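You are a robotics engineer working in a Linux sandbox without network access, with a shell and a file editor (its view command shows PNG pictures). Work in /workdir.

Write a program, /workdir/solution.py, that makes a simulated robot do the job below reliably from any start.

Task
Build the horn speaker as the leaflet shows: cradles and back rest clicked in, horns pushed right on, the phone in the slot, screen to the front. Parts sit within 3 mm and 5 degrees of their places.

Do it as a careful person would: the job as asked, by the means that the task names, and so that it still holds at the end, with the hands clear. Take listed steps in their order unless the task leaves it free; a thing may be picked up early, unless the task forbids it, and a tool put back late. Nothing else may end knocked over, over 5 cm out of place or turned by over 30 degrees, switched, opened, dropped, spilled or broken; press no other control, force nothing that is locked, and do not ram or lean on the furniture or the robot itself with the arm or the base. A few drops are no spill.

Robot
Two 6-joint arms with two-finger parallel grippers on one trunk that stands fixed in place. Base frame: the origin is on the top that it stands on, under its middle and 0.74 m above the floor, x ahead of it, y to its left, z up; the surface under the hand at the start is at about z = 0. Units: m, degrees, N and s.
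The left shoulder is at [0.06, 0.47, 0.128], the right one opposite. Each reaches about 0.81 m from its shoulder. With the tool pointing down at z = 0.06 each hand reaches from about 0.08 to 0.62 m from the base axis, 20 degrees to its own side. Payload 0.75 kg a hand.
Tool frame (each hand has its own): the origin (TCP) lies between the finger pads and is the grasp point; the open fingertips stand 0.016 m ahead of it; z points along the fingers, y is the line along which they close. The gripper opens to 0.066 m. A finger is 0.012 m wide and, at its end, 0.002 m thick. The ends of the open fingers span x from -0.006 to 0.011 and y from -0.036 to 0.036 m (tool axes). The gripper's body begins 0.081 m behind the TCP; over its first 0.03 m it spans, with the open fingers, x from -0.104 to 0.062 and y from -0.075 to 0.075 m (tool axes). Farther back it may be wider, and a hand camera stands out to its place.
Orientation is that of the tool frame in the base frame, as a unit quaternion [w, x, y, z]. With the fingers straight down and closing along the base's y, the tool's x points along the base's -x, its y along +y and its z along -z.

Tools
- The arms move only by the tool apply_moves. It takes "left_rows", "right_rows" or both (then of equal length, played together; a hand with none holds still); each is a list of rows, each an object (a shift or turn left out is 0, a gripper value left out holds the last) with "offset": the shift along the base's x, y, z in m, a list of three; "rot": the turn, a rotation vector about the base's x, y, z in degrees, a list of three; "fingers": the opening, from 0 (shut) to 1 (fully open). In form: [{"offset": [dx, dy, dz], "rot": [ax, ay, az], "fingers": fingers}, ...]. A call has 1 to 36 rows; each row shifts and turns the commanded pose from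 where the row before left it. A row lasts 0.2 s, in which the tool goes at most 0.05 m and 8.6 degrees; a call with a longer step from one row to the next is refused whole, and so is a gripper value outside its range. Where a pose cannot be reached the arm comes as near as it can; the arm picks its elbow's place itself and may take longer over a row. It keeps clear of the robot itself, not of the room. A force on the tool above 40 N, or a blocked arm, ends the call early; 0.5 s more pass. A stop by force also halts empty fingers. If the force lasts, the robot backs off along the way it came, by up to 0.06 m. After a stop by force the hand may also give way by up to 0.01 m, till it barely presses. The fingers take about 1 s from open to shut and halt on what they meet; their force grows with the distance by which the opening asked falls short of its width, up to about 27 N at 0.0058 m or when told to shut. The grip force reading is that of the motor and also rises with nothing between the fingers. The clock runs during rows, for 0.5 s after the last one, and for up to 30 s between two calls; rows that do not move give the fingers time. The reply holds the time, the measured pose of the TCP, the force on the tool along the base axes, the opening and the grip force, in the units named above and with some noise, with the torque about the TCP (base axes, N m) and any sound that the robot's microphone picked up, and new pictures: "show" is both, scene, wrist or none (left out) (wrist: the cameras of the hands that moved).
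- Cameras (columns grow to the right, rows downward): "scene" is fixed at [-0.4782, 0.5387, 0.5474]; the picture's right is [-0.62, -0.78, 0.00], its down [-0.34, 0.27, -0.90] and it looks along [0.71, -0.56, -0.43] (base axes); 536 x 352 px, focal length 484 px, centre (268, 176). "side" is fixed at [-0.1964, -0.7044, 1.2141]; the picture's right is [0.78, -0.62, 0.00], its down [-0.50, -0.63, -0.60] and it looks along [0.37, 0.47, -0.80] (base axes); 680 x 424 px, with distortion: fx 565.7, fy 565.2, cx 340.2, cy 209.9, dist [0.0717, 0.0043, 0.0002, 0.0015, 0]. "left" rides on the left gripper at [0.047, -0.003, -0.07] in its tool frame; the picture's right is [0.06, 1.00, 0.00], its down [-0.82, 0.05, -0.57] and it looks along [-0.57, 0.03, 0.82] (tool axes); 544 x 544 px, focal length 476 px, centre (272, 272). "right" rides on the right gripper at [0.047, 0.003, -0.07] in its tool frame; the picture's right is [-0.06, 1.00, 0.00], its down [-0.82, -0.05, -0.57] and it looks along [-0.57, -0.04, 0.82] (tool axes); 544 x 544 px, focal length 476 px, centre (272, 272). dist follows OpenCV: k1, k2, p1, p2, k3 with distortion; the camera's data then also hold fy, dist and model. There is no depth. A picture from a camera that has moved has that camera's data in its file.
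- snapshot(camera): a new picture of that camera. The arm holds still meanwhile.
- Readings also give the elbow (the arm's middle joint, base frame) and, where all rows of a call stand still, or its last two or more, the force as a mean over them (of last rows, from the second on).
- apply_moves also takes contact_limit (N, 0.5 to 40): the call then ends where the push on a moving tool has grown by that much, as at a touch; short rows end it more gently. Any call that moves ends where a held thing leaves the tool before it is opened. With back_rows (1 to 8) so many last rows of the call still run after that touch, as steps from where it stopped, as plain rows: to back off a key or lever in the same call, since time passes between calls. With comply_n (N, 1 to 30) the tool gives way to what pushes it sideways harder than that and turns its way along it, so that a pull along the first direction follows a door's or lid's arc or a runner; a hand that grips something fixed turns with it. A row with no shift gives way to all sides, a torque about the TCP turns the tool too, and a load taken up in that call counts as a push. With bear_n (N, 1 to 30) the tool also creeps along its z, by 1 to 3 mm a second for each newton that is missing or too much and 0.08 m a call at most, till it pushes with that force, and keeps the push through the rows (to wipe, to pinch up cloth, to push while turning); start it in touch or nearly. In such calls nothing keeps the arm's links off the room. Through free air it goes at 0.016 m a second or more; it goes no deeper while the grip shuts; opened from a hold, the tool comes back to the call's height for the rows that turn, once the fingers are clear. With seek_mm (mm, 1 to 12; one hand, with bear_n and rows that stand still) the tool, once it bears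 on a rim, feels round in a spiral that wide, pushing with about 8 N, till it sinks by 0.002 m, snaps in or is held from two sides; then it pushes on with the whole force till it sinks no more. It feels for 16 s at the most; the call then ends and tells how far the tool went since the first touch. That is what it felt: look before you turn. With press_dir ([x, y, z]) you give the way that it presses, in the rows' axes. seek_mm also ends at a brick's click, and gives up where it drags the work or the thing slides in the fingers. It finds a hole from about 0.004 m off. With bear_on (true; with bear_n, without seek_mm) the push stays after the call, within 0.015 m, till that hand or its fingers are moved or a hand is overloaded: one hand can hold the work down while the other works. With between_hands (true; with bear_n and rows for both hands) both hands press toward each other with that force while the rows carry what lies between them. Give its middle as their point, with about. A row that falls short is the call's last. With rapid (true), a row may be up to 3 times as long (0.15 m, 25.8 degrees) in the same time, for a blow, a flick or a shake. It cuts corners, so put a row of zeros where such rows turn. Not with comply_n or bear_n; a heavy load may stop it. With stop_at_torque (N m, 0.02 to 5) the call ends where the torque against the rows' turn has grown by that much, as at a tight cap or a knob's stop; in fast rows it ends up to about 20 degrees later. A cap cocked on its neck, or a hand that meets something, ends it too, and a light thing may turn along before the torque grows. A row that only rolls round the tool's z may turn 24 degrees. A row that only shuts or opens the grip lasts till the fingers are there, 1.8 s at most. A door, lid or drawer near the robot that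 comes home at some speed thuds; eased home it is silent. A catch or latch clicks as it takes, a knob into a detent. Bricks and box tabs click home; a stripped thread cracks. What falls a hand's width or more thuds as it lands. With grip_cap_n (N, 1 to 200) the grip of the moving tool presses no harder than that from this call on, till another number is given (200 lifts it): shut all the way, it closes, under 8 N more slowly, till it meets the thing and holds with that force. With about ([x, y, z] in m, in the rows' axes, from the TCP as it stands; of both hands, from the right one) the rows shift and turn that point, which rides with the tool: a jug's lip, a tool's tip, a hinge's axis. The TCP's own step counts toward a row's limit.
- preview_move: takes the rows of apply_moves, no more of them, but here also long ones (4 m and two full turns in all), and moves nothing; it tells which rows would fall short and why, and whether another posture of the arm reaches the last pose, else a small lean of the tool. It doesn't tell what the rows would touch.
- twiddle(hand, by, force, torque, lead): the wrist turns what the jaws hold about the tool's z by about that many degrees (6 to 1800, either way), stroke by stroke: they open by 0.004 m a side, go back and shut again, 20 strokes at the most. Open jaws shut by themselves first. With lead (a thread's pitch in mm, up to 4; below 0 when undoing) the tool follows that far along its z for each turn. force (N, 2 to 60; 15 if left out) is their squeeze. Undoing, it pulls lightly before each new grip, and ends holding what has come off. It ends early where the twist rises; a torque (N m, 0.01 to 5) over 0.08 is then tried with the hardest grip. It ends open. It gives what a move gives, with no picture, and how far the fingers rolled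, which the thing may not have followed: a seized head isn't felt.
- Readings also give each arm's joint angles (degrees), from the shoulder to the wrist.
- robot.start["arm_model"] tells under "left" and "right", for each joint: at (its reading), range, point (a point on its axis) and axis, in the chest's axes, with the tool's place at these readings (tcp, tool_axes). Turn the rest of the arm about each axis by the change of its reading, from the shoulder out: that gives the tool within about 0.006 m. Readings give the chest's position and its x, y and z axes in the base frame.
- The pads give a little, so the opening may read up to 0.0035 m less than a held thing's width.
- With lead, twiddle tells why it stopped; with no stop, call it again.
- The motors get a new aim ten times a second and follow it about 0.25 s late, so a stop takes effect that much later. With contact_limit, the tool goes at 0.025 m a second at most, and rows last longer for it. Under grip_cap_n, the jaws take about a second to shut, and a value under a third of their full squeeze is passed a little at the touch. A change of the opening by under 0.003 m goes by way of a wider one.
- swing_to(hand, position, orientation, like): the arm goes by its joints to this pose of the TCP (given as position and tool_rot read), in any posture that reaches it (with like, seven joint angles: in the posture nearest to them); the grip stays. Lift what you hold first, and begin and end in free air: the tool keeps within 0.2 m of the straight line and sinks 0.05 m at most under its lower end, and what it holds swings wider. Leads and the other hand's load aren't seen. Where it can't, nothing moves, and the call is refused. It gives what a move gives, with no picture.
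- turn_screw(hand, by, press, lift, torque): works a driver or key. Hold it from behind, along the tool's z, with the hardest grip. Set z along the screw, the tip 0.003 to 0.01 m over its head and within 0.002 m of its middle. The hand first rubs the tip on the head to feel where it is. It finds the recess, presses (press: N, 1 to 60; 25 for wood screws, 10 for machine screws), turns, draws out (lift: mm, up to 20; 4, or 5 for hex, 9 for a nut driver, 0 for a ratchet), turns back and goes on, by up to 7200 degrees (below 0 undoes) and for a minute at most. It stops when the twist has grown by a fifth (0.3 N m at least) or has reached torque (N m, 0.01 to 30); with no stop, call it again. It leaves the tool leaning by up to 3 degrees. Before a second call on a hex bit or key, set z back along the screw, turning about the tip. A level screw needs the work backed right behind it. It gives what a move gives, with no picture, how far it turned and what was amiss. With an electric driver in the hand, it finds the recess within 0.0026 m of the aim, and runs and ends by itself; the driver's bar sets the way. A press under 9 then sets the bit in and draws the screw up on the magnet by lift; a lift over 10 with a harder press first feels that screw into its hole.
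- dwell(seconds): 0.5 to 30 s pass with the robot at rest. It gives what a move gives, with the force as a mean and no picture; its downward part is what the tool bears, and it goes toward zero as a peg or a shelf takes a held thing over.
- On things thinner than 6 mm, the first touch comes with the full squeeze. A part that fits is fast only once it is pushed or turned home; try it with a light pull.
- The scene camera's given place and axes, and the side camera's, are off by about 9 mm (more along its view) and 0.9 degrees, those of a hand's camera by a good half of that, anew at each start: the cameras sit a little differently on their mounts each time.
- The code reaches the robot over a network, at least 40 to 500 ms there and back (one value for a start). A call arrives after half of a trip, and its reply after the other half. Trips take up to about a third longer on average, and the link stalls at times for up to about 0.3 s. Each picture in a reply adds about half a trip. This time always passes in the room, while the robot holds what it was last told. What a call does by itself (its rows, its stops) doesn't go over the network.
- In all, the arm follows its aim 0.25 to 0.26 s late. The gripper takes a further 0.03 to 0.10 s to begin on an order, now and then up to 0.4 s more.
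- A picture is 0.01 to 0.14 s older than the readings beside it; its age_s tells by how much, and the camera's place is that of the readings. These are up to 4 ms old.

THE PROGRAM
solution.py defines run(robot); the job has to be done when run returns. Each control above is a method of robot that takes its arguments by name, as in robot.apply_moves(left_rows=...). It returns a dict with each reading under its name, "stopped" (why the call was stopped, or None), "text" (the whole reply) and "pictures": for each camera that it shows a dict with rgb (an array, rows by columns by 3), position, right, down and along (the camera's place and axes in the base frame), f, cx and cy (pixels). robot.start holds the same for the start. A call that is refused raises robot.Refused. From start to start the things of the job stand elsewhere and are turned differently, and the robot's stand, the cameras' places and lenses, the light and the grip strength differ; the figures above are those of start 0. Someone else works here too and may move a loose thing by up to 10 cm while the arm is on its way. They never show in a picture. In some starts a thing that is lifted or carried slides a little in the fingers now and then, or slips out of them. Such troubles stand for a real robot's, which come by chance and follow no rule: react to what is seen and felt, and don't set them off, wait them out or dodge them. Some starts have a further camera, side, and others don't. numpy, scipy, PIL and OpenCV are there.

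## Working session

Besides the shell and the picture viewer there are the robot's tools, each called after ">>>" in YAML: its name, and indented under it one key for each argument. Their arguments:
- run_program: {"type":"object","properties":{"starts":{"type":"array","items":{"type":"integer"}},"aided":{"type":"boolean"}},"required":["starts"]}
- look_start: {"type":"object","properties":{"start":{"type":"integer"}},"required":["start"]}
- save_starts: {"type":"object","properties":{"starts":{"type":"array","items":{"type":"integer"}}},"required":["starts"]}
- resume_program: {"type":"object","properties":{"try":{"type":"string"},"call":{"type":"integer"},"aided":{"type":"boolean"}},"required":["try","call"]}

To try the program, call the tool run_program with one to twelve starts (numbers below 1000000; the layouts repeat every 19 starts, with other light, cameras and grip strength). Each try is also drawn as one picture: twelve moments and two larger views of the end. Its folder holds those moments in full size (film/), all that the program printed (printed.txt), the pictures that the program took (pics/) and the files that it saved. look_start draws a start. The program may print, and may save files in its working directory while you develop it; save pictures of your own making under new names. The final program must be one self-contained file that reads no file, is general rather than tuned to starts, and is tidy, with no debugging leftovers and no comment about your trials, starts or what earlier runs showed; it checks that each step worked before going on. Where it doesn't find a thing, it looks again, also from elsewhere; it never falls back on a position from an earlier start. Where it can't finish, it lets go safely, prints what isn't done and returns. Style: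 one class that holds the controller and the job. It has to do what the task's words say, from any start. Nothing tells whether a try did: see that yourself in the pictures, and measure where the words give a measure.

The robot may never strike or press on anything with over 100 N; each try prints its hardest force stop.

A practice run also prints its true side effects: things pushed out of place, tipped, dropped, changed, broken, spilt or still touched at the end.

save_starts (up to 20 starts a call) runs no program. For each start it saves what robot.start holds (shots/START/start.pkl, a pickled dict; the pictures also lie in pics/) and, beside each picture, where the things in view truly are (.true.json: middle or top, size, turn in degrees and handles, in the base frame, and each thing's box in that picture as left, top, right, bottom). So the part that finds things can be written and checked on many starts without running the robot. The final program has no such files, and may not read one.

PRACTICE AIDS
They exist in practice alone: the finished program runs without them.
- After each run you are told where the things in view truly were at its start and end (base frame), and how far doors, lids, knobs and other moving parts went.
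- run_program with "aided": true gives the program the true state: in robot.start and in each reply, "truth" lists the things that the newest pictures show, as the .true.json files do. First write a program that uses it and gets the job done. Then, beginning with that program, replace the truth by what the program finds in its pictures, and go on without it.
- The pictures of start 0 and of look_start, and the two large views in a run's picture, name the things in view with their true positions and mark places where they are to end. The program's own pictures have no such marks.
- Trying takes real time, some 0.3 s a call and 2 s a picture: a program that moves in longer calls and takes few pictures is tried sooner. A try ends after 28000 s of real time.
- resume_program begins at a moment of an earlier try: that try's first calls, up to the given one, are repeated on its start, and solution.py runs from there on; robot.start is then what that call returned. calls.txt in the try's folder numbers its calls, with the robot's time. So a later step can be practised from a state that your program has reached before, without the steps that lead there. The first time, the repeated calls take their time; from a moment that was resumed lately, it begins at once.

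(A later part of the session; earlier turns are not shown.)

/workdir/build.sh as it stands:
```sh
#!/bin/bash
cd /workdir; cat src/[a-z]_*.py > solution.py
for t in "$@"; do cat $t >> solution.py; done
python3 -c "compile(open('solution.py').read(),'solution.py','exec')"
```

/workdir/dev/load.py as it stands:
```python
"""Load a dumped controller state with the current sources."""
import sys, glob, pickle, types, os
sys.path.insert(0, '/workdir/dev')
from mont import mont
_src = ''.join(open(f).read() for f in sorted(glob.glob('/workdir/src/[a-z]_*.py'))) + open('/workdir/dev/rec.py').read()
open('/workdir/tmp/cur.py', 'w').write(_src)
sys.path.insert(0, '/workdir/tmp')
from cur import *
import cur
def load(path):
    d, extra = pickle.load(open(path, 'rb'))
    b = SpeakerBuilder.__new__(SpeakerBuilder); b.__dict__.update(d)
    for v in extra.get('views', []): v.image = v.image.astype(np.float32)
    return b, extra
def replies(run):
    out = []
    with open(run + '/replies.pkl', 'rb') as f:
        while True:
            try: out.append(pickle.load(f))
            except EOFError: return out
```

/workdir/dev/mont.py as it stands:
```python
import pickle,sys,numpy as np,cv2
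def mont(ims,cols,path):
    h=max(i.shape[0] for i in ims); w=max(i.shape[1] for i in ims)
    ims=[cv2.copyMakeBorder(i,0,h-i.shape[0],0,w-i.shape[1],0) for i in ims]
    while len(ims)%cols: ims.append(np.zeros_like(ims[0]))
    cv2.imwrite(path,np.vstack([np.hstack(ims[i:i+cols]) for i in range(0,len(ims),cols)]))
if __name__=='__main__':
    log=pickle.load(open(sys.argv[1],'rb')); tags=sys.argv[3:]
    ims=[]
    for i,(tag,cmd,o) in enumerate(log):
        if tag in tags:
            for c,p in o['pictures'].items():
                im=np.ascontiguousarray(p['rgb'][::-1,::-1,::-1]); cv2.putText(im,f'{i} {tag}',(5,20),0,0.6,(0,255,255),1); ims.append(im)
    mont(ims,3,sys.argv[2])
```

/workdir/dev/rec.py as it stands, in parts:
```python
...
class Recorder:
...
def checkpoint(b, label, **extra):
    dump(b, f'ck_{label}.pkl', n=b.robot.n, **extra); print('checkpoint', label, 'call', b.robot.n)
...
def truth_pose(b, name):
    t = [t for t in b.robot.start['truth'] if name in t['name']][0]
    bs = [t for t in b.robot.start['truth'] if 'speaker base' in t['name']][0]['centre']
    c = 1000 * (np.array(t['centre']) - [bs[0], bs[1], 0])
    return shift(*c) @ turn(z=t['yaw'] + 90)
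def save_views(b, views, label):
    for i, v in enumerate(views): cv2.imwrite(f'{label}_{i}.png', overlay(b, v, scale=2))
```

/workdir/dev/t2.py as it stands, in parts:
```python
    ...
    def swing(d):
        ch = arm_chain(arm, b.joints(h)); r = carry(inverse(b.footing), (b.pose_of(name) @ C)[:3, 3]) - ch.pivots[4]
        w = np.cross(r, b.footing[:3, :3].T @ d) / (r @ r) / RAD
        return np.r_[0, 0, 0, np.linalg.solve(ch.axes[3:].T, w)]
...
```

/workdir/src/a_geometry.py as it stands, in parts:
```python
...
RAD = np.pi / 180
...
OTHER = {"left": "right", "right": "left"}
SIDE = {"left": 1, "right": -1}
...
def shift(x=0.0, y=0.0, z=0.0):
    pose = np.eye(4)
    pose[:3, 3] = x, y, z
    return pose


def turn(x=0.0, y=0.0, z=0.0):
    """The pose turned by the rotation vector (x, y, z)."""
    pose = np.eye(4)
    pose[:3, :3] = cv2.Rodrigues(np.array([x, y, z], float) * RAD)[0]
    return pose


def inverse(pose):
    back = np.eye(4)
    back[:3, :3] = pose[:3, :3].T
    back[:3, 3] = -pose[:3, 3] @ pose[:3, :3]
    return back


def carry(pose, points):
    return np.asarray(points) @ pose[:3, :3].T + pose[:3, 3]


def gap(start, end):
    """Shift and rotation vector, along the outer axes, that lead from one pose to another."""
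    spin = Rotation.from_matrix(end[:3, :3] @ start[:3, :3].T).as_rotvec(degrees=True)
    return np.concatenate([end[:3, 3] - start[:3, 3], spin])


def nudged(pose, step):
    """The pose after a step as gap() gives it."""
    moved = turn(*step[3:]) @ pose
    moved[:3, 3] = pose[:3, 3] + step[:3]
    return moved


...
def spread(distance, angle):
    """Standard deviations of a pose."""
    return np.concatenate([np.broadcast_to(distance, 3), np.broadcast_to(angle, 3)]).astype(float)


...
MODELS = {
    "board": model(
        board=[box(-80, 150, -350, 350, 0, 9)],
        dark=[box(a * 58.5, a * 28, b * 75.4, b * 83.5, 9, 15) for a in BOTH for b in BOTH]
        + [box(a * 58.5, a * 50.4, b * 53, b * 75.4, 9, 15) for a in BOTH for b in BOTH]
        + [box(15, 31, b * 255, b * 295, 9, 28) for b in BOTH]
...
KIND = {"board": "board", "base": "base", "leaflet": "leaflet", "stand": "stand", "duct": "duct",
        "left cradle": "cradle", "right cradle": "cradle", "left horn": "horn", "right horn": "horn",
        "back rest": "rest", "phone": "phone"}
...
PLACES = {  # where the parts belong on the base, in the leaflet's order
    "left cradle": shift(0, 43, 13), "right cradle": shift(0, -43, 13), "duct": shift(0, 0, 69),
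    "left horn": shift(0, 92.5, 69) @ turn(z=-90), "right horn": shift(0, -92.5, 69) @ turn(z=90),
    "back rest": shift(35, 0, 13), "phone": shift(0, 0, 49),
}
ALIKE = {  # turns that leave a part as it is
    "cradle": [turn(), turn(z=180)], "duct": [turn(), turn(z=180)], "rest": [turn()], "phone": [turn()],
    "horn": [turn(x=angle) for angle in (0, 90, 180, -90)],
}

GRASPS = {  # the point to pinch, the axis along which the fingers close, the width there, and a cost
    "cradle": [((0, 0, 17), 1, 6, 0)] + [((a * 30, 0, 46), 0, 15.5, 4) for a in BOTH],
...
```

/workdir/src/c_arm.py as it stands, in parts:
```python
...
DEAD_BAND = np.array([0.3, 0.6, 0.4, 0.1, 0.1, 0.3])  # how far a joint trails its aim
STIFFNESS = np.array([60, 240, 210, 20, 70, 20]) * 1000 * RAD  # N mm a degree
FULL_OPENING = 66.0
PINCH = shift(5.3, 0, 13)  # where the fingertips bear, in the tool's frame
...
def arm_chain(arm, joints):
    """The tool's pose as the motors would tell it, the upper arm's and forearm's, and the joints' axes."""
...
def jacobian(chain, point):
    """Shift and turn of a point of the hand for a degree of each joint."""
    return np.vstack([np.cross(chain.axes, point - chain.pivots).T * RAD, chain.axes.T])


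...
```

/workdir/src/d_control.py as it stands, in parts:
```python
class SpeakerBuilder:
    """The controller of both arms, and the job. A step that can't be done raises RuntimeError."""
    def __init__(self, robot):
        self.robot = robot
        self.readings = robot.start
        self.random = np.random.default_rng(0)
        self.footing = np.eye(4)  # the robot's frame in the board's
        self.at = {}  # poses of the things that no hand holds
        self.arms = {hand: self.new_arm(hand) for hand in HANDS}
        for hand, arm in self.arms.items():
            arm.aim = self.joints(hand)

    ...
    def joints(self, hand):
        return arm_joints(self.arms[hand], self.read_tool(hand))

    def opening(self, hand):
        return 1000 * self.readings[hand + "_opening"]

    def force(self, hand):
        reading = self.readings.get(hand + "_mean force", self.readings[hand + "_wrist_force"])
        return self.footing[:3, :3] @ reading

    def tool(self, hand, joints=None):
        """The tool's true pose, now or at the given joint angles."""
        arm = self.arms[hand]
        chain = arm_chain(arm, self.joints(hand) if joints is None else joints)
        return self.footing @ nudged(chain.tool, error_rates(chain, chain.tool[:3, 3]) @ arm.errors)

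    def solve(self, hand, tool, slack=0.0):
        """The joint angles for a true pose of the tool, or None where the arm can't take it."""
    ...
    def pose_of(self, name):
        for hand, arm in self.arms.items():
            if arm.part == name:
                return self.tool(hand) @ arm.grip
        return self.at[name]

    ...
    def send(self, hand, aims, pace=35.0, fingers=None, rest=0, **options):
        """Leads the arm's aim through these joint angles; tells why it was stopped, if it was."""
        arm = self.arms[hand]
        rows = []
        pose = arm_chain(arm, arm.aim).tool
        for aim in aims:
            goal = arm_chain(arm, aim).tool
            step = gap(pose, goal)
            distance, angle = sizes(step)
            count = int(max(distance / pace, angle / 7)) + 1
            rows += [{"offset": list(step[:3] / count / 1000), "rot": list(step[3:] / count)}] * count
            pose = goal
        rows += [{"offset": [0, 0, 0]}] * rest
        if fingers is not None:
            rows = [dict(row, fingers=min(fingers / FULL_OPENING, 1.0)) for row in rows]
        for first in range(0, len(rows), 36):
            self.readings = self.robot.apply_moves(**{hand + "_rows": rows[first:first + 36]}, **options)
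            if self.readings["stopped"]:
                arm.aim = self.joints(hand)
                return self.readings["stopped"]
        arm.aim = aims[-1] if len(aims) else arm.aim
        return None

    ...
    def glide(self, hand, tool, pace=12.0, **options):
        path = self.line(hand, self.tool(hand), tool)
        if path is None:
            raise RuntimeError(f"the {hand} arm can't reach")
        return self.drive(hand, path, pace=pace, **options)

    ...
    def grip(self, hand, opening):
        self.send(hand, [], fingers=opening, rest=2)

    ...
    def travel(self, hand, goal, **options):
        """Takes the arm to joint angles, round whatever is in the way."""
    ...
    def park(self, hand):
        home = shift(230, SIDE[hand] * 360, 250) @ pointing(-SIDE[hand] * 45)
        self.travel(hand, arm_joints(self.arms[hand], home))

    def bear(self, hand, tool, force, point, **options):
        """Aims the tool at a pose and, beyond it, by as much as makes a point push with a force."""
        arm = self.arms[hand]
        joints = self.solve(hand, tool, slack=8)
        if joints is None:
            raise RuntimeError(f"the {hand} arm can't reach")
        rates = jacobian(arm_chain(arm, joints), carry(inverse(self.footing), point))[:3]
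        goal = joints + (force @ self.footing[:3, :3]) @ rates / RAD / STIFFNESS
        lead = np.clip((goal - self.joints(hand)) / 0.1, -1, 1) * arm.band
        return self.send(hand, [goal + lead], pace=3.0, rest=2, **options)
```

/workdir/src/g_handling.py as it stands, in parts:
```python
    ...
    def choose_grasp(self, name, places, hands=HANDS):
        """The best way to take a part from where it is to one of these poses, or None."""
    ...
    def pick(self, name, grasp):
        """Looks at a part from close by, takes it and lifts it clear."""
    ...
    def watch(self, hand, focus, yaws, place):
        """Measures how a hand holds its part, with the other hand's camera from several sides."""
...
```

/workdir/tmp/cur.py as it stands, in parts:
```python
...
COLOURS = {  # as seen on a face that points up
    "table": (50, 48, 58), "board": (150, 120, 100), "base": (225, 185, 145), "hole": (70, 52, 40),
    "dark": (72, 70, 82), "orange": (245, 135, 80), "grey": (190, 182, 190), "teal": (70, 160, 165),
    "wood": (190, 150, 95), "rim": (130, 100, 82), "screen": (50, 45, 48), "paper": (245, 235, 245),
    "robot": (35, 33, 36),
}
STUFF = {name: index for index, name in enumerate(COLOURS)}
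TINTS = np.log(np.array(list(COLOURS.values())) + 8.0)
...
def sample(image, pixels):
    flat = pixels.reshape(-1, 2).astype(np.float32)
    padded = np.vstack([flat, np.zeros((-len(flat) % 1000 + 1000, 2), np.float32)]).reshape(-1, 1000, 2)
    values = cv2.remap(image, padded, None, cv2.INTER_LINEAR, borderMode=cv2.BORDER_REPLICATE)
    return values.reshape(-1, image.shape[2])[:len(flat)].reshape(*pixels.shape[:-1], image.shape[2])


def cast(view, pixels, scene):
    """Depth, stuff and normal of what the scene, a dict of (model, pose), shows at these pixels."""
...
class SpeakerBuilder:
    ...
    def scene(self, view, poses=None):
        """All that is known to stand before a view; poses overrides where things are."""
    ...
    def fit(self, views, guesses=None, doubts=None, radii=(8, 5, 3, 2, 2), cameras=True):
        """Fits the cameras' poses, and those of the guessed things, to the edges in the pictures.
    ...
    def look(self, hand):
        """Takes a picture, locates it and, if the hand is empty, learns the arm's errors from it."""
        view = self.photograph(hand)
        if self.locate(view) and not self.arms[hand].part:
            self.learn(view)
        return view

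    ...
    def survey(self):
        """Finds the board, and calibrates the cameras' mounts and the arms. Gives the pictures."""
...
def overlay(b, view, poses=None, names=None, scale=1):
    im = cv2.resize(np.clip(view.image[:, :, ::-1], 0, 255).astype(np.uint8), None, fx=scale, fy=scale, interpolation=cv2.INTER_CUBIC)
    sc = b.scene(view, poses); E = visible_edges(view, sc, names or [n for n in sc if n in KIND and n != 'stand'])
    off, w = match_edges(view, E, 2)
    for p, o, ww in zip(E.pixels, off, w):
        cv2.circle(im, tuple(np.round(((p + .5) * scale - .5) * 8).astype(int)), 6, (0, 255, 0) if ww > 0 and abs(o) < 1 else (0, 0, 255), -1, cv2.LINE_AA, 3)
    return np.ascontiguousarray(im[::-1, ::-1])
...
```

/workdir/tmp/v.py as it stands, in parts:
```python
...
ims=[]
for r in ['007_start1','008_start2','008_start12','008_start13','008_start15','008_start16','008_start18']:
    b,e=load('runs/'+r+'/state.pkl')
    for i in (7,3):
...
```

```bash
cd /workdir && python3 - <<'EOF'
p='src/c_arm.py'
s=open(p).read()
s=s.replace("np.array([60, 240, 210, 20, 70, 20])","np.array([100, 200, 180, 50, 70, 15])")
open(p,'w').write(s)
p='src/d_control.py'
s=open(p).read()
i=s.index("    def bear(self")
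s=s[:i]+'''    def swing(self, hand, point, move):
        """The turn of the wrist alone that moves a point sideways; the wrist has little friction."""
        chain = arm_chain(self.arms[hand], self.joints(hand))
        lever = carry(inverse(self.footing), point) - chain.pivots[4]
        spin = np.cross(lever, move @ self.footing[:3, :3]) / (lever @ lever) / RAD
        return np.r_[0, 0, 0, np.linalg.solve(chain.axes[3:].T, spin)]

    def flex(self, hand, point, force):
        """How far the aim has to lie beyond the joints for a point to push with a force."""
        rates = jacobian(arm_chain(self.arms[hand], self.joints(hand)), carry(inverse(self.footing), point))[:3]
        return (force @ self.footing[:3, :3]) @ rates / RAD / STIFFNESS

    def rub(self, hand, changes, way, newtons, pace=0.7, rest=2):
        """Leads the aim through these changes of the joints while the tool bears along a way."""
        aims = [self.arms[hand].aim + change for change in changes]
        self.send(hand, aims, pace=pace, rest=rest, bear_n=newtons, press_dir=list(way @ self.footing[:3, :3]))

    def relax(self, hand):
        """Gives way until the tool no longer presses on anything."""
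        for _ in range(4):
            self.send(hand, [], rest=3)
            if np.linalg.norm(self.force(hand)) < 3:
                break
            change = self.flex(hand, self.tool(hand)[:3, 3], 0.7 * self.force(hand))
            self.send(hand, [self.arms[hand].aim + change], pace=4)
        self.arms[hand].aim = self.joints(hand)

'''
s=s.replace('''            if self.readings["stopped"]:
                arm.aim''','''            self.snapped |= "snap" in str(self.readings.get("heard"))
            if self.readings["stopped"]:
                arm.aim''')
s=s.replace('''        self.at = {}  # poses of the things that no hand holds
''','''        self.at = {}  # poses of the things that no hand holds
        self.snapped = False  # whether a click was heard since this was last cleared
''')
open(p,'w').write(s)
EOF
cat >> src/g_handling.py <<'EOF'
    def let_go(self, hand, opening):
        """Opens the fingers and draws them back from the part."""
        arm = self.arms[hand]
        self.relax(hand)
        self.at[arm.part], arm.part = self.pose_of(arm.part), None
        self.grip(hand, opening)
        self.glide(hand, self.tool(hand) @ shift(z=-55))

    def plug(self, hand, place):
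        """Puts a tab into its slot, one corner first, and presses it till it clicks. Tells if it did."""
        arm = self.arms[hand]
        axis, half = TABS[KIND[arm.part]]
        along, up = place[:3, axis], place[:3, 2]
        across = np.cross(up, along)
        corner = shift(*half * np.eye(3)[axis])
        mouth = place @ corner @ shift(z=8)
        tilt = np.cross((0, 0, 7), np.eye(3)[axis])

        def tip():
            return (self.pose_of(arm.part) @ corner)[:3, 3]

        def offset():
            return np.array([along, across, up]) @ (tip() - mouth[:3, 3])

        def sweep(reach):
            return [self.swing(hand, tip(), across * (side * reach - offset()[1])) for side in (1, -1, 0)]

        for height, pace in ((15, 12), (8, 3), (2.5, 3)):
            self.glide(hand, shift(*height * up - 3 * along) @ mouth @ turn(*tilt) @ inverse(arm.grip @ corner), pace)
        self.note("above", offset())
        self.rub(hand, [self.swing(hand, tip(), (-3 - offset()[0]) * along - offset()[1] * across)], -up, 1, rest=6)
        for reach in (2.5, 3, 4, 5):
            self.note("touch", offset(), self.force(hand))
            if offset()[2] < -1.5 or offset()[0] > -0.5:
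                break
            self.rub(hand, sweep(reach), -up, 1)
        if offset()[2] > -1.5:
            return False
        pushed = 0
        while offset()[0] < -0.4 and pushed < 6:
            push = self.flex(hand, tip(), 2 * along)
            self.rub(hand, [push / 2] + [push + change for change in sweep(1)], -up, 1, pace=1.2)
            pushed += 2
            self.note("push", offset(), self.force(hand), gap(place, self.pose_of(arm.part))[3:])
        part = self.pose_of(arm.part) @ corner
        upright = self.solve(hand, nudged(part, np.r_[0, 0, 0, gap(part, mouth)[3:]]) @ inverse(arm.grip @ corner), 8)
        change = upright - self.joints(hand)
        self.rub(hand, [change * (i + 1) / 8 for i in range(8)] + [change + side for side in sweep(1)], -up, 2, pace=1.2)
        self.note("upright", gap(place, self.pose_of(arm.part)), self.force(hand), self.snapped)
        if gap(place, self.pose_of(arm.part))[2] > 6:
            return False
        self.rub(hand, [self.flex(hand, tip(), -pushed * along)], -up, 3, pace=4)
        for newtons in (6, 10, 15):
            self.note("press", gap(place, self.pose_of(arm.part)), self.force(hand), self.snapped)
            if self.snapped:
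                break
            self.rub(hand, [], -up, newtons, rest=8)
        return self.snapped

    def ease_in(self, hand, place, way, depth, newtons):
        """Slides a part along a way into its place, feeling round where it catches. Tells if it got there."""
        arm = self.arms[hand]
        side = np.cross(way, place[:3, :3] @ (0.8, 0.6, 0) if abs(way[2]) > 0.5 else (0, 0, 1))
        sides = [place[:3, 0], place[:3, 1]] if abs(way[2]) > 0.5 else [side, np.cross(way, side)]

        def remaining():
            return way @ (place - self.pose_of(arm.part))[:3, 3]

        def aimed(distance):
            return shift(*-distance * way) @ place @ inverse(arm.grip)

        for distance in (depth + 14, depth + 8, depth + 3):
            self.glide(hand, aimed(distance), pace=4)
        self.note("above", gap(place, self.pose_of(arm.part)))
        stalls = 0
        while remaining() > 1 and stalls < 4:
            before = remaining()
            self.glide(hand, aimed(max(before - 10, -1)), pace=2, contact_limit=5)
            self.note("slide", gap(place, self.pose_of(arm.part)), self.force(hand), bool(self.readings["stopped"]))
            if before - remaining() < 1.5 and remaining() > 1:
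                stalls += 1
                centre = self.pose_of(arm.part)[:3, 3]
                turns = np.linspace(0, 2 * np.pi, 9)
                ring = [(1.5 + stalls) * (np.cos(t) * sides[0] + np.sin(t) * sides[1]) for t in turns] + [np.zeros(3)]
                self.rub(hand, [self.swing(hand, centre, move) for move in ring], way, 2 if before > depth - 4 else newtons, pace=1)
                self.note("feel", gap(place, self.pose_of(arm.part)), self.force(hand))
        self.rub(hand, [], way, newtons, rest=8)
        self.note("home", gap(place, self.pose_of(arm.part)), self.force(hand), self.snapped)
        return remaining() < 3

    def note(self, *words):
        print("  ", *words)

EOF
python3 - <<'EOF'
p='/workdir/src/a_geometry.py'
s=open(p).read()
s=s.replace('''GRASPS = {''','''TABS = {"cradle": (0, 20), "rest": (1, 15)}  # the axis along which a tab runs, and half its length

GRASPS = {''')
open(p,'w').write(s)
EOF
cat > dev/t1.py <<'EOF'
DEPTH = {'cradle': 8, 'rest': 8, 'duct': 30, 'horn': 30, 'phone': 42}
def step(b, name):
    kind = KIND[name]
    g = b.choose_grasp(name, [b.at['base'] @ PLACES[name] @ a for a in ALIKE[kind]]); h = g.hand
    print(name, h, 'cost %.1f' % g.cost, carry(inverse(g.grip), PINCH[:3, 3]), inverse(g.grip)[:3, 2])
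    b.park(OTHER[h]); b.pick(name, g); arm = b.arms[h]
    way = np.array([0, -np.sign(g.place[1, 3]), 0]) if kind == 'horn' else np.array([0, 0, -1.])
    hover = shift(*-way * (DEPTH[kind] + 16)) @ g.place
    b.travel(h, b.solve(h, shift(z=25) @ hover @ inverse(arm.grip))); b.glide(h, hover @ inverse(arm.grip))
    g0 = arm.grip; s = SIDE[OTHER[h]]
    f, views = b.watch(h, (hover @ shift(*MODELS[kind].middle / 2))[:3, 3], (-s * 130, -s * 50), g.place)
    print('   watch %.2f' % f[name].share, f[name].count, f[name].spread, 'in hand', gap(g0, arm.grip), 'opening', b.opening(h))
    save_views(b, views, name[:6].replace(' ', '') + kind)
    checkpoint(b, name.replace(' ', '_'), g=g, way=way, views=views)
    return finish(b, name, g, way)
def finish(b, name, g, way):
    kind = KIND[name]; h = g.hand; b.snapped = False
    for k in range(3):
        ok = b.plug(h, g.place) if kind in TABS else b.ease_in(h, g.place, way, DEPTH[kind], 12 if kind == 'horn' else 3)
        if ok or kind not in TABS: break
        b.relax(h); b.glide(h, shift(z=12) @ b.tool(h))
    b.send(h, [], rest=3); print('   still', b.force(h))
    b.let_go(h, g.parting)
    v = b.look(OTHER[h])
    f = b.fit([v], {name: b.at[name]}, {name: spread(3, 3)})[name]; b.at[name] = f.pose
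    print('   result', ok, '%.2f' % f.share, gap(g.place, f.pose), 't %.0f' % b.readings['time_s'])
    save_views(b, [v], 'end' + name[:6].replace(' ', '') + kind)
    return ok
def run(robot):
    b = SpeakerBuilder(Recorder(robot))
    b.survey()
    b.at['duct'] = truth_pose(b, 'duct'); b.at['leaflet'] = truth_pose(b, 'leaflet') @ shift(z=-133)
    for name in PLACES:
        if not step(b, name): break
    b.park('left'); b.park('right')
EOF
./build.sh dev/rec.py dev/t1.py
```

```text
(no output)
```

>>> run_program:
  starts: [5]
  aided: true

```text
start 5: the program ran to its end; ended at 306 s after 122 calls; force stops 0; side effects: none; picture: runs/017_start5/film.png
truly, at the start (base frame, m): grey sound duct middle [0.293, 0.2, 0.035], turned -90.0 degrees; orange horn middle [0.17, 0.23, 0.053], turned -90.0 degrees; orange horn middle [0.171, -0.32, 0.053], turned -90.0 degrees; teal phone middle [0.303, -0.11, 0.071], turned -90.0 degrees; notched cradle middle [0.283, -0.235, 0.04], turned -90.0 degrees; notched cradle middle [0.283, -0.29, 0.04], turned -90.0 degrees; padded back rest middle [0.293, 0.025, 0.073], turned -90.0 degrees; speaker parts board middle [0.215, -0.045, 0.022], turned -90.0 degrees; speaker leaflet middle [0.487, -0.028, 0.133], turned -90.0 degrees; slotted speaker base middle [0.18, -0.045, 0.015], turned -90.0 degrees
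truly, at the end (base frame, m): grey sound duct middle [0.179, -0.047, 0.069], turned -90.0 degrees; orange horn middle [0.171, 0.229, 0.053], turned -90.0 degrees; orange horn middle [0.171, -0.321, 0.053], turned -90.0 degrees; teal phone middle [0.303, -0.111, 0.071], turned -90.0 degrees; notched cradle middle [0.18, -0.004, 0.043], turned -90.0 degrees; notched cradle middle [0.18, -0.089, 0.043], turned -90.0 degrees; padded back rest middle [0.293, 0.024, 0.073], turned -90.0 degrees; slotted speaker base middle [0.18, -0.046, 0.015], turned -90.0 degrees; speaker parts board middle [0.215, -0.046, 0.022], turned -90.0 degrees; speaker leaflet middle [0.487, -0.028, 0.133], turned -90.0 degrees
ft cradle right cost 0.5 [ 0.  0. 17.] [ 0.  0. -1.]
   watch 0.65 287 [0.15 0.24 0.18 0.59 0.26 0.36] in hand [ 0.27 -0.04  0.21  0.11 -0.24  0.05] opening 4.7
checkpoint left_cradle call 31
   above [-5.98  0.45  0.77]
   touch [-3.52 -0.05 -1.73] [-0.91  1.17  1.42]
   push [-1.99 -0.32 -3.03] [-1.61  2.75 -1.12] [-0.2   6.77  0.2 ]
   push [ 0.52 -0.01 -3.82] [-3.54  1.83  1.39] [0.02 6.42 0.2 ]
   upright [ 0.43  0.08  1.92 -0.37  0.35 -0.06] [-2.55  4.93  1.49] True
   press [ 0.28 -0.11  1.62 -0.37  0.24 -0.17] [0.47 3.82 2.03] True
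   still [0.47 3.85 3.36]
   result True 0.86 [-0.16  0.51  0.17 -0.02  0.04  0.09] t 112
right cradle right cost 0.5 [ 0.  0. 17.] [ 0.  0. -1.]
   watch 0.82 374 [0.12 0.27 0.25 0.56 0.26 0.37] in hand [ 0.24  0.03  2.66  0.77 -0.29  0.05] opening 4.8999999999999995
checkpoint right_cradle call 63
   above [-3.8  -0.43  2.49]
   touch [-2.89  0.39 -1.96] [0.47 0.69 0.92]
   push [-1.74  0.31 -3.91] [-0.23  0.03  2.92] [0.21 6.29 0.15]
   push [-0.97 -0.06 -4.09] [-0.63  1.    2.22] [0.09 6.18 0.15]
   push [ 0.37 -0.61 -4.64] [-3.88 -0.37  1.77] [-0.02  5.95  0.27]
   upright [ 0.38 -0.27  0.4  -0.41  0.37 -0.04] [-3.12  1.29  3.59] True
   press [-0.72  0.19  0.21 -0.18  0.38 -0.27] [1.96 1.09 3.19] True
   still [1.86 1.19 5.22]
   result True 0.80 [-0.32  0.35 -0.12 -0.27 -0.06 -0.12] t 183
duct left cost 0.2 [ 0. -0. -2.] [ 0. -0. -1.]
   watch 0.29 300 [0.19 0.18 0.4  0.34 0.53 0.14] in hand [-2.11  0.67  0.27 -1.05  2.15  0.4 ] opening 42.8
checkpoint duct call 98
   above [-0.59  3.02 31.74  0.65  0.36  0.02]
   slide [-0.56  0.81 22.17  0.17  0.19  0.1 ] [0.3 0.2 0.2] False
   slide [-0.77  0.13 10.   -0.   -0.16 -0.45] [ 0.28 -1.5   0.7 ] False
   slide [-1.13  1.22  7.83  0.16  0.01 -0.37] [ 1.81  0.98 -0.5 ] True
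   slide [-0.78  0.37  7.97 -0.16 -0.16 -0.27] [ 0.49 -1.21  1.6 ] True
   feel [ 0.22 -0.53  5.97 -0.64 -0.49 -0.23] [ 0.37 -1.7   6.97]
   slide [ 0.07 -0.64  6.09 -0.64 -0.32 -0.16] [ 0.18 -1.6   3.5 ] True
   feel [-0.11 -1.75  6.28 -1.28 -0.66 -0.12] [0.05 0.5  1.35]
   slide [ 0.17 -1.93  6.17 -1.05 -0.24 -0.15] [-0.42 -1.7   4.5 ] True
   feel [-0.18 -3.74  6.34 -1.76 -0.66  0.06] [0.14 0.14 1.23]
   slide [-0.35 -1.56  6.5  -1.28 -0.49  0.04] [-0.17  2.4  -2.1 ] True
   feel [-0.97 -4.13  6.25 -1.76 -0.66 -0.11] [-0.23  2.3   5.38]
   home [-1.07 -4.03  6.25 -1.76 -0.66 -0.1 ] [0.09 0.76 4.08] True
   still [-0.16  1.75  1.35]
   result False 0.79 [-1.13 -1.62  0.89 -0.06 -0.06  0.06] t 293
```

```bash
cd /workdir
cat > tmp/m.py <<'EOF'
import sys,cv2; sys.path.insert(0,'/workdir/dev')
from mont import mont
size=int(sys.argv[1]); cols=int(sys.argv[2])
mont([cv2.resize(cv2.imread(f),(size,size),interpolation=cv2.INTER_AREA) for f in sys.argv[3:]],cols,'/workdir/tmp/v.png')
EOF
ls runs/017_start5/*.png; python3 tmp/m.py 700 3 runs/017_start5/ductduct_*.png runs/017_start5/endductduct_0.png
```

```text
runs/017_start5/ductduct_0.png
runs/017_start5/ductduct_1.png
runs/017_start5/endductduct_0.png
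runs/017_start5/endleftccradle_0.png
runs/017_start5/endrightcradle_0.png
runs/017_start5/film.png
runs/017_start5/leftccradle_0.png
runs/017_start5/leftccradle_1.png
runs/017_start5/rightcradle_0.png
runs/017_start5/rightcradle_1.png
```

View /workdir/tmp/v.png

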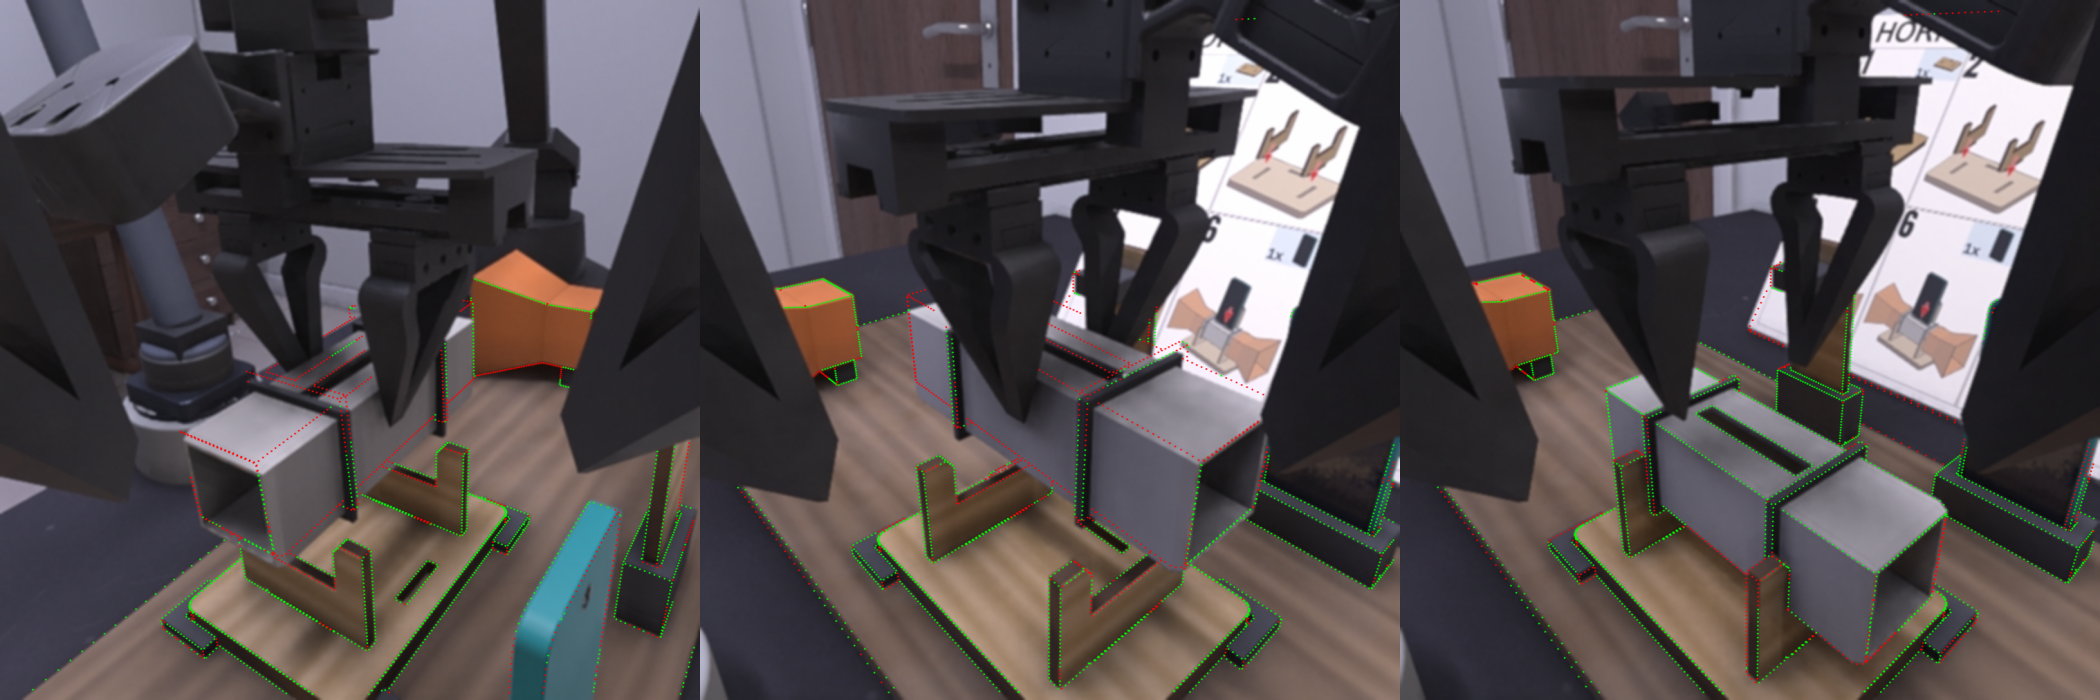

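```bash
cd /workdir
cat > tmp/a.py <<'EOF'
import sys; sys.path.insert(0,'/workdir/dev')
from load import *
ims=[]; stats={}
for r in ['008_start0','008_start8','008_start17','008_start12','008_start16']:
    b,e=load('runs/'+r+'/state.pkl'); b.robot=types.SimpleNamespace(start=replies('runs/'+r)[0][2])
    b.at['duct']=truth_pose(b,'duct'); b.at['leaflet']=truth_pose(b,'leaflet')@shift(z=-133)
    for i,v in enumerate(e['views']):
        px=np.stack(np.meshgrid(np.arange(2,544,4),np.arange(2,544,4)),-1).reshape(-1,2).astype(float)
        d,s,n=cast(v,px,b.scene(v)); L=np.log(sample(v.image,px)+8)
        key=s*2+(n[:,2]>.6); K=key.reshape(136,136).astype(np.uint8); core=(cv2.erode(K,np.ones((3,3)))==cv2.dilate(K,np.ones((3,3)))).ravel()
        L-=np.median(L[(s==STUFF['board'])],0)
        if r in ('008_start0','008_start8'):
          for k in np.unique(key):
            m=(key==k)&core
            if m.sum()>10: stats.setdefault((list(COLOURS)[k//2],k%2),[]).append(L[m])
        if i in (6,9) and r in ('008_start0','008_start8','008_start12'): ims.append(overlay(b,v))
for k,x in sorted(stats.items()):
    x=np.vstack(x); f=np.c_[x.mean(1),x[:,0]-x[:,1],x[:,1]-x[:,2]]
    T=TINTS[STUFF[k[0]]]-TINTS[STUFF['board']]
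    print(k,len(x),'model',np.array([T.mean(),T[0]-T[1],T[1]-T[2]]),'p10',np.percentile(f,10,0),'p50',np.median(f,0),'p90',np.percentile(f,90,0))
mont(ims,3,'tmp/v.png')
EOF
python3 tmp/a.py
```

```text
('base', np.int64(1)) 18070 model [ 0.38 -0.02  0.06] p10 [ 0.36 -0.02  0.06] p50 [ 0.45 -0.01  0.09] p90 [0.53 0.01 0.13]
('board', np.int64(1)) 122170 model [0. 0. 0.] p10 [-0.14 -0.01 -0.02] p50 [ 0.01 -0.    0.  ] p90 [0.11 0.01 0.02]
('dark', np.int64(0)) 1123 model [-0.45 -0.19 -0.31] p10 [-1.13 -0.15 -0.24] p50 [-0.8  -0.13 -0.17] p90 [-0.55 -0.11 -0.12]
('dark', np.int64(1)) 1510 model [-0.45 -0.19 -0.31] p10 [-0.54 -0.17 -0.22] p50 [-0.17 -0.17 -0.21] p90 [-0.06 -0.15 -0.19]
('grey', np.int64(0)) 469 model [ 0.41 -0.17 -0.21] p10 [-0.22 -0.14 -0.16] p50 [-0.1  -0.13 -0.15] p90 [-0.02 -0.09 -0.14]
('grey', np.int64(1)) 3469 model [ 0.41 -0.17 -0.21] p10 [ 0.36 -0.14 -0.14] p50 [ 0.47 -0.14 -0.13] p90 [ 0.53 -0.13 -0.13]
('orange', np.int64(0)) 2765 model [0.13 0.36 0.32] p10 [-0.66  0.37  0.33] p50 [-0.56  0.39  0.37] p90 [-0.43  0.4   0.4 ]
('orange', np.int64(1)) 8652 model [0.13 0.36 0.32] p10 [0.04 0.31 0.3 ] p50 [0.14 0.33 0.32] p90 [0.24 0.34 0.35]
('paper', np.int64(0)) 32171 model [ 0.65 -0.17 -0.21] p10 [ 0.06 -0.16 -0.15] p50 [ 0.63 -0.14 -0.14] p90 [0.76 0.01 0.  ]
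('robot', np.int64(0)) 69308 model [-1.11 -0.16 -0.24] p10 [-1.34 -0.17 -0.18] p50 [-1.02 -0.13 -0.15] p90 [-0.76 -0.09 -0.12]
('robot', np.int64(1)) 733 model [-1.11 -0.16 -0.24] p10 [-1.18 -0.17 -0.28] p50 [-0.82 -0.14 -0.18] p90 [-0.29 -0.11 -0.12]
('screen', np.int64(0)) 1874 model [-0.85 -0.12 -0.22] p10 [-0.81 -0.18 -0.3 ] p50 [-0.66 -0.03 -0.16] p90 [-0.43  0.   -0.06]
('table', np.int64(1)) 73533 model [-0.77 -0.18 -0.33] p10 [-0.78 -0.15 -0.27] p50 [-0.6  -0.14 -0.25] p90 [-0.43 -0.13 -0.22]
('teal', np.int64(0)) 147 model [ 0.01 -0.98 -0.2 ] p10 [-0.64 -0.88 -0.17] p50 [-0.56 -0.84 -0.15] p90 [-0.49 -0.78 -0.13]
('teal', np.int64(1)) 201 model [ 0.01 -0.98 -0.2 ] p10 [ 0.09 -1.04 -0.19] p50 [ 0.12 -0.97 -0.18] p90 [ 0.16 -0.89 -0.17]
('wood', np.int64(0)) 2487 model [0.13 0.02 0.26] p10 [-0.58  0.01  0.08] p50 [-0.29  0.04  0.12] p90 [-0.13  0.07  0.17]
('wood', np.int64(1)) 237 model [0.13 0.02 0.26] p10 [-0.3   0.03 -0.02] p50 [-0.2   0.04  0.  ] p90 [-0.12  0.08  0.06]
```

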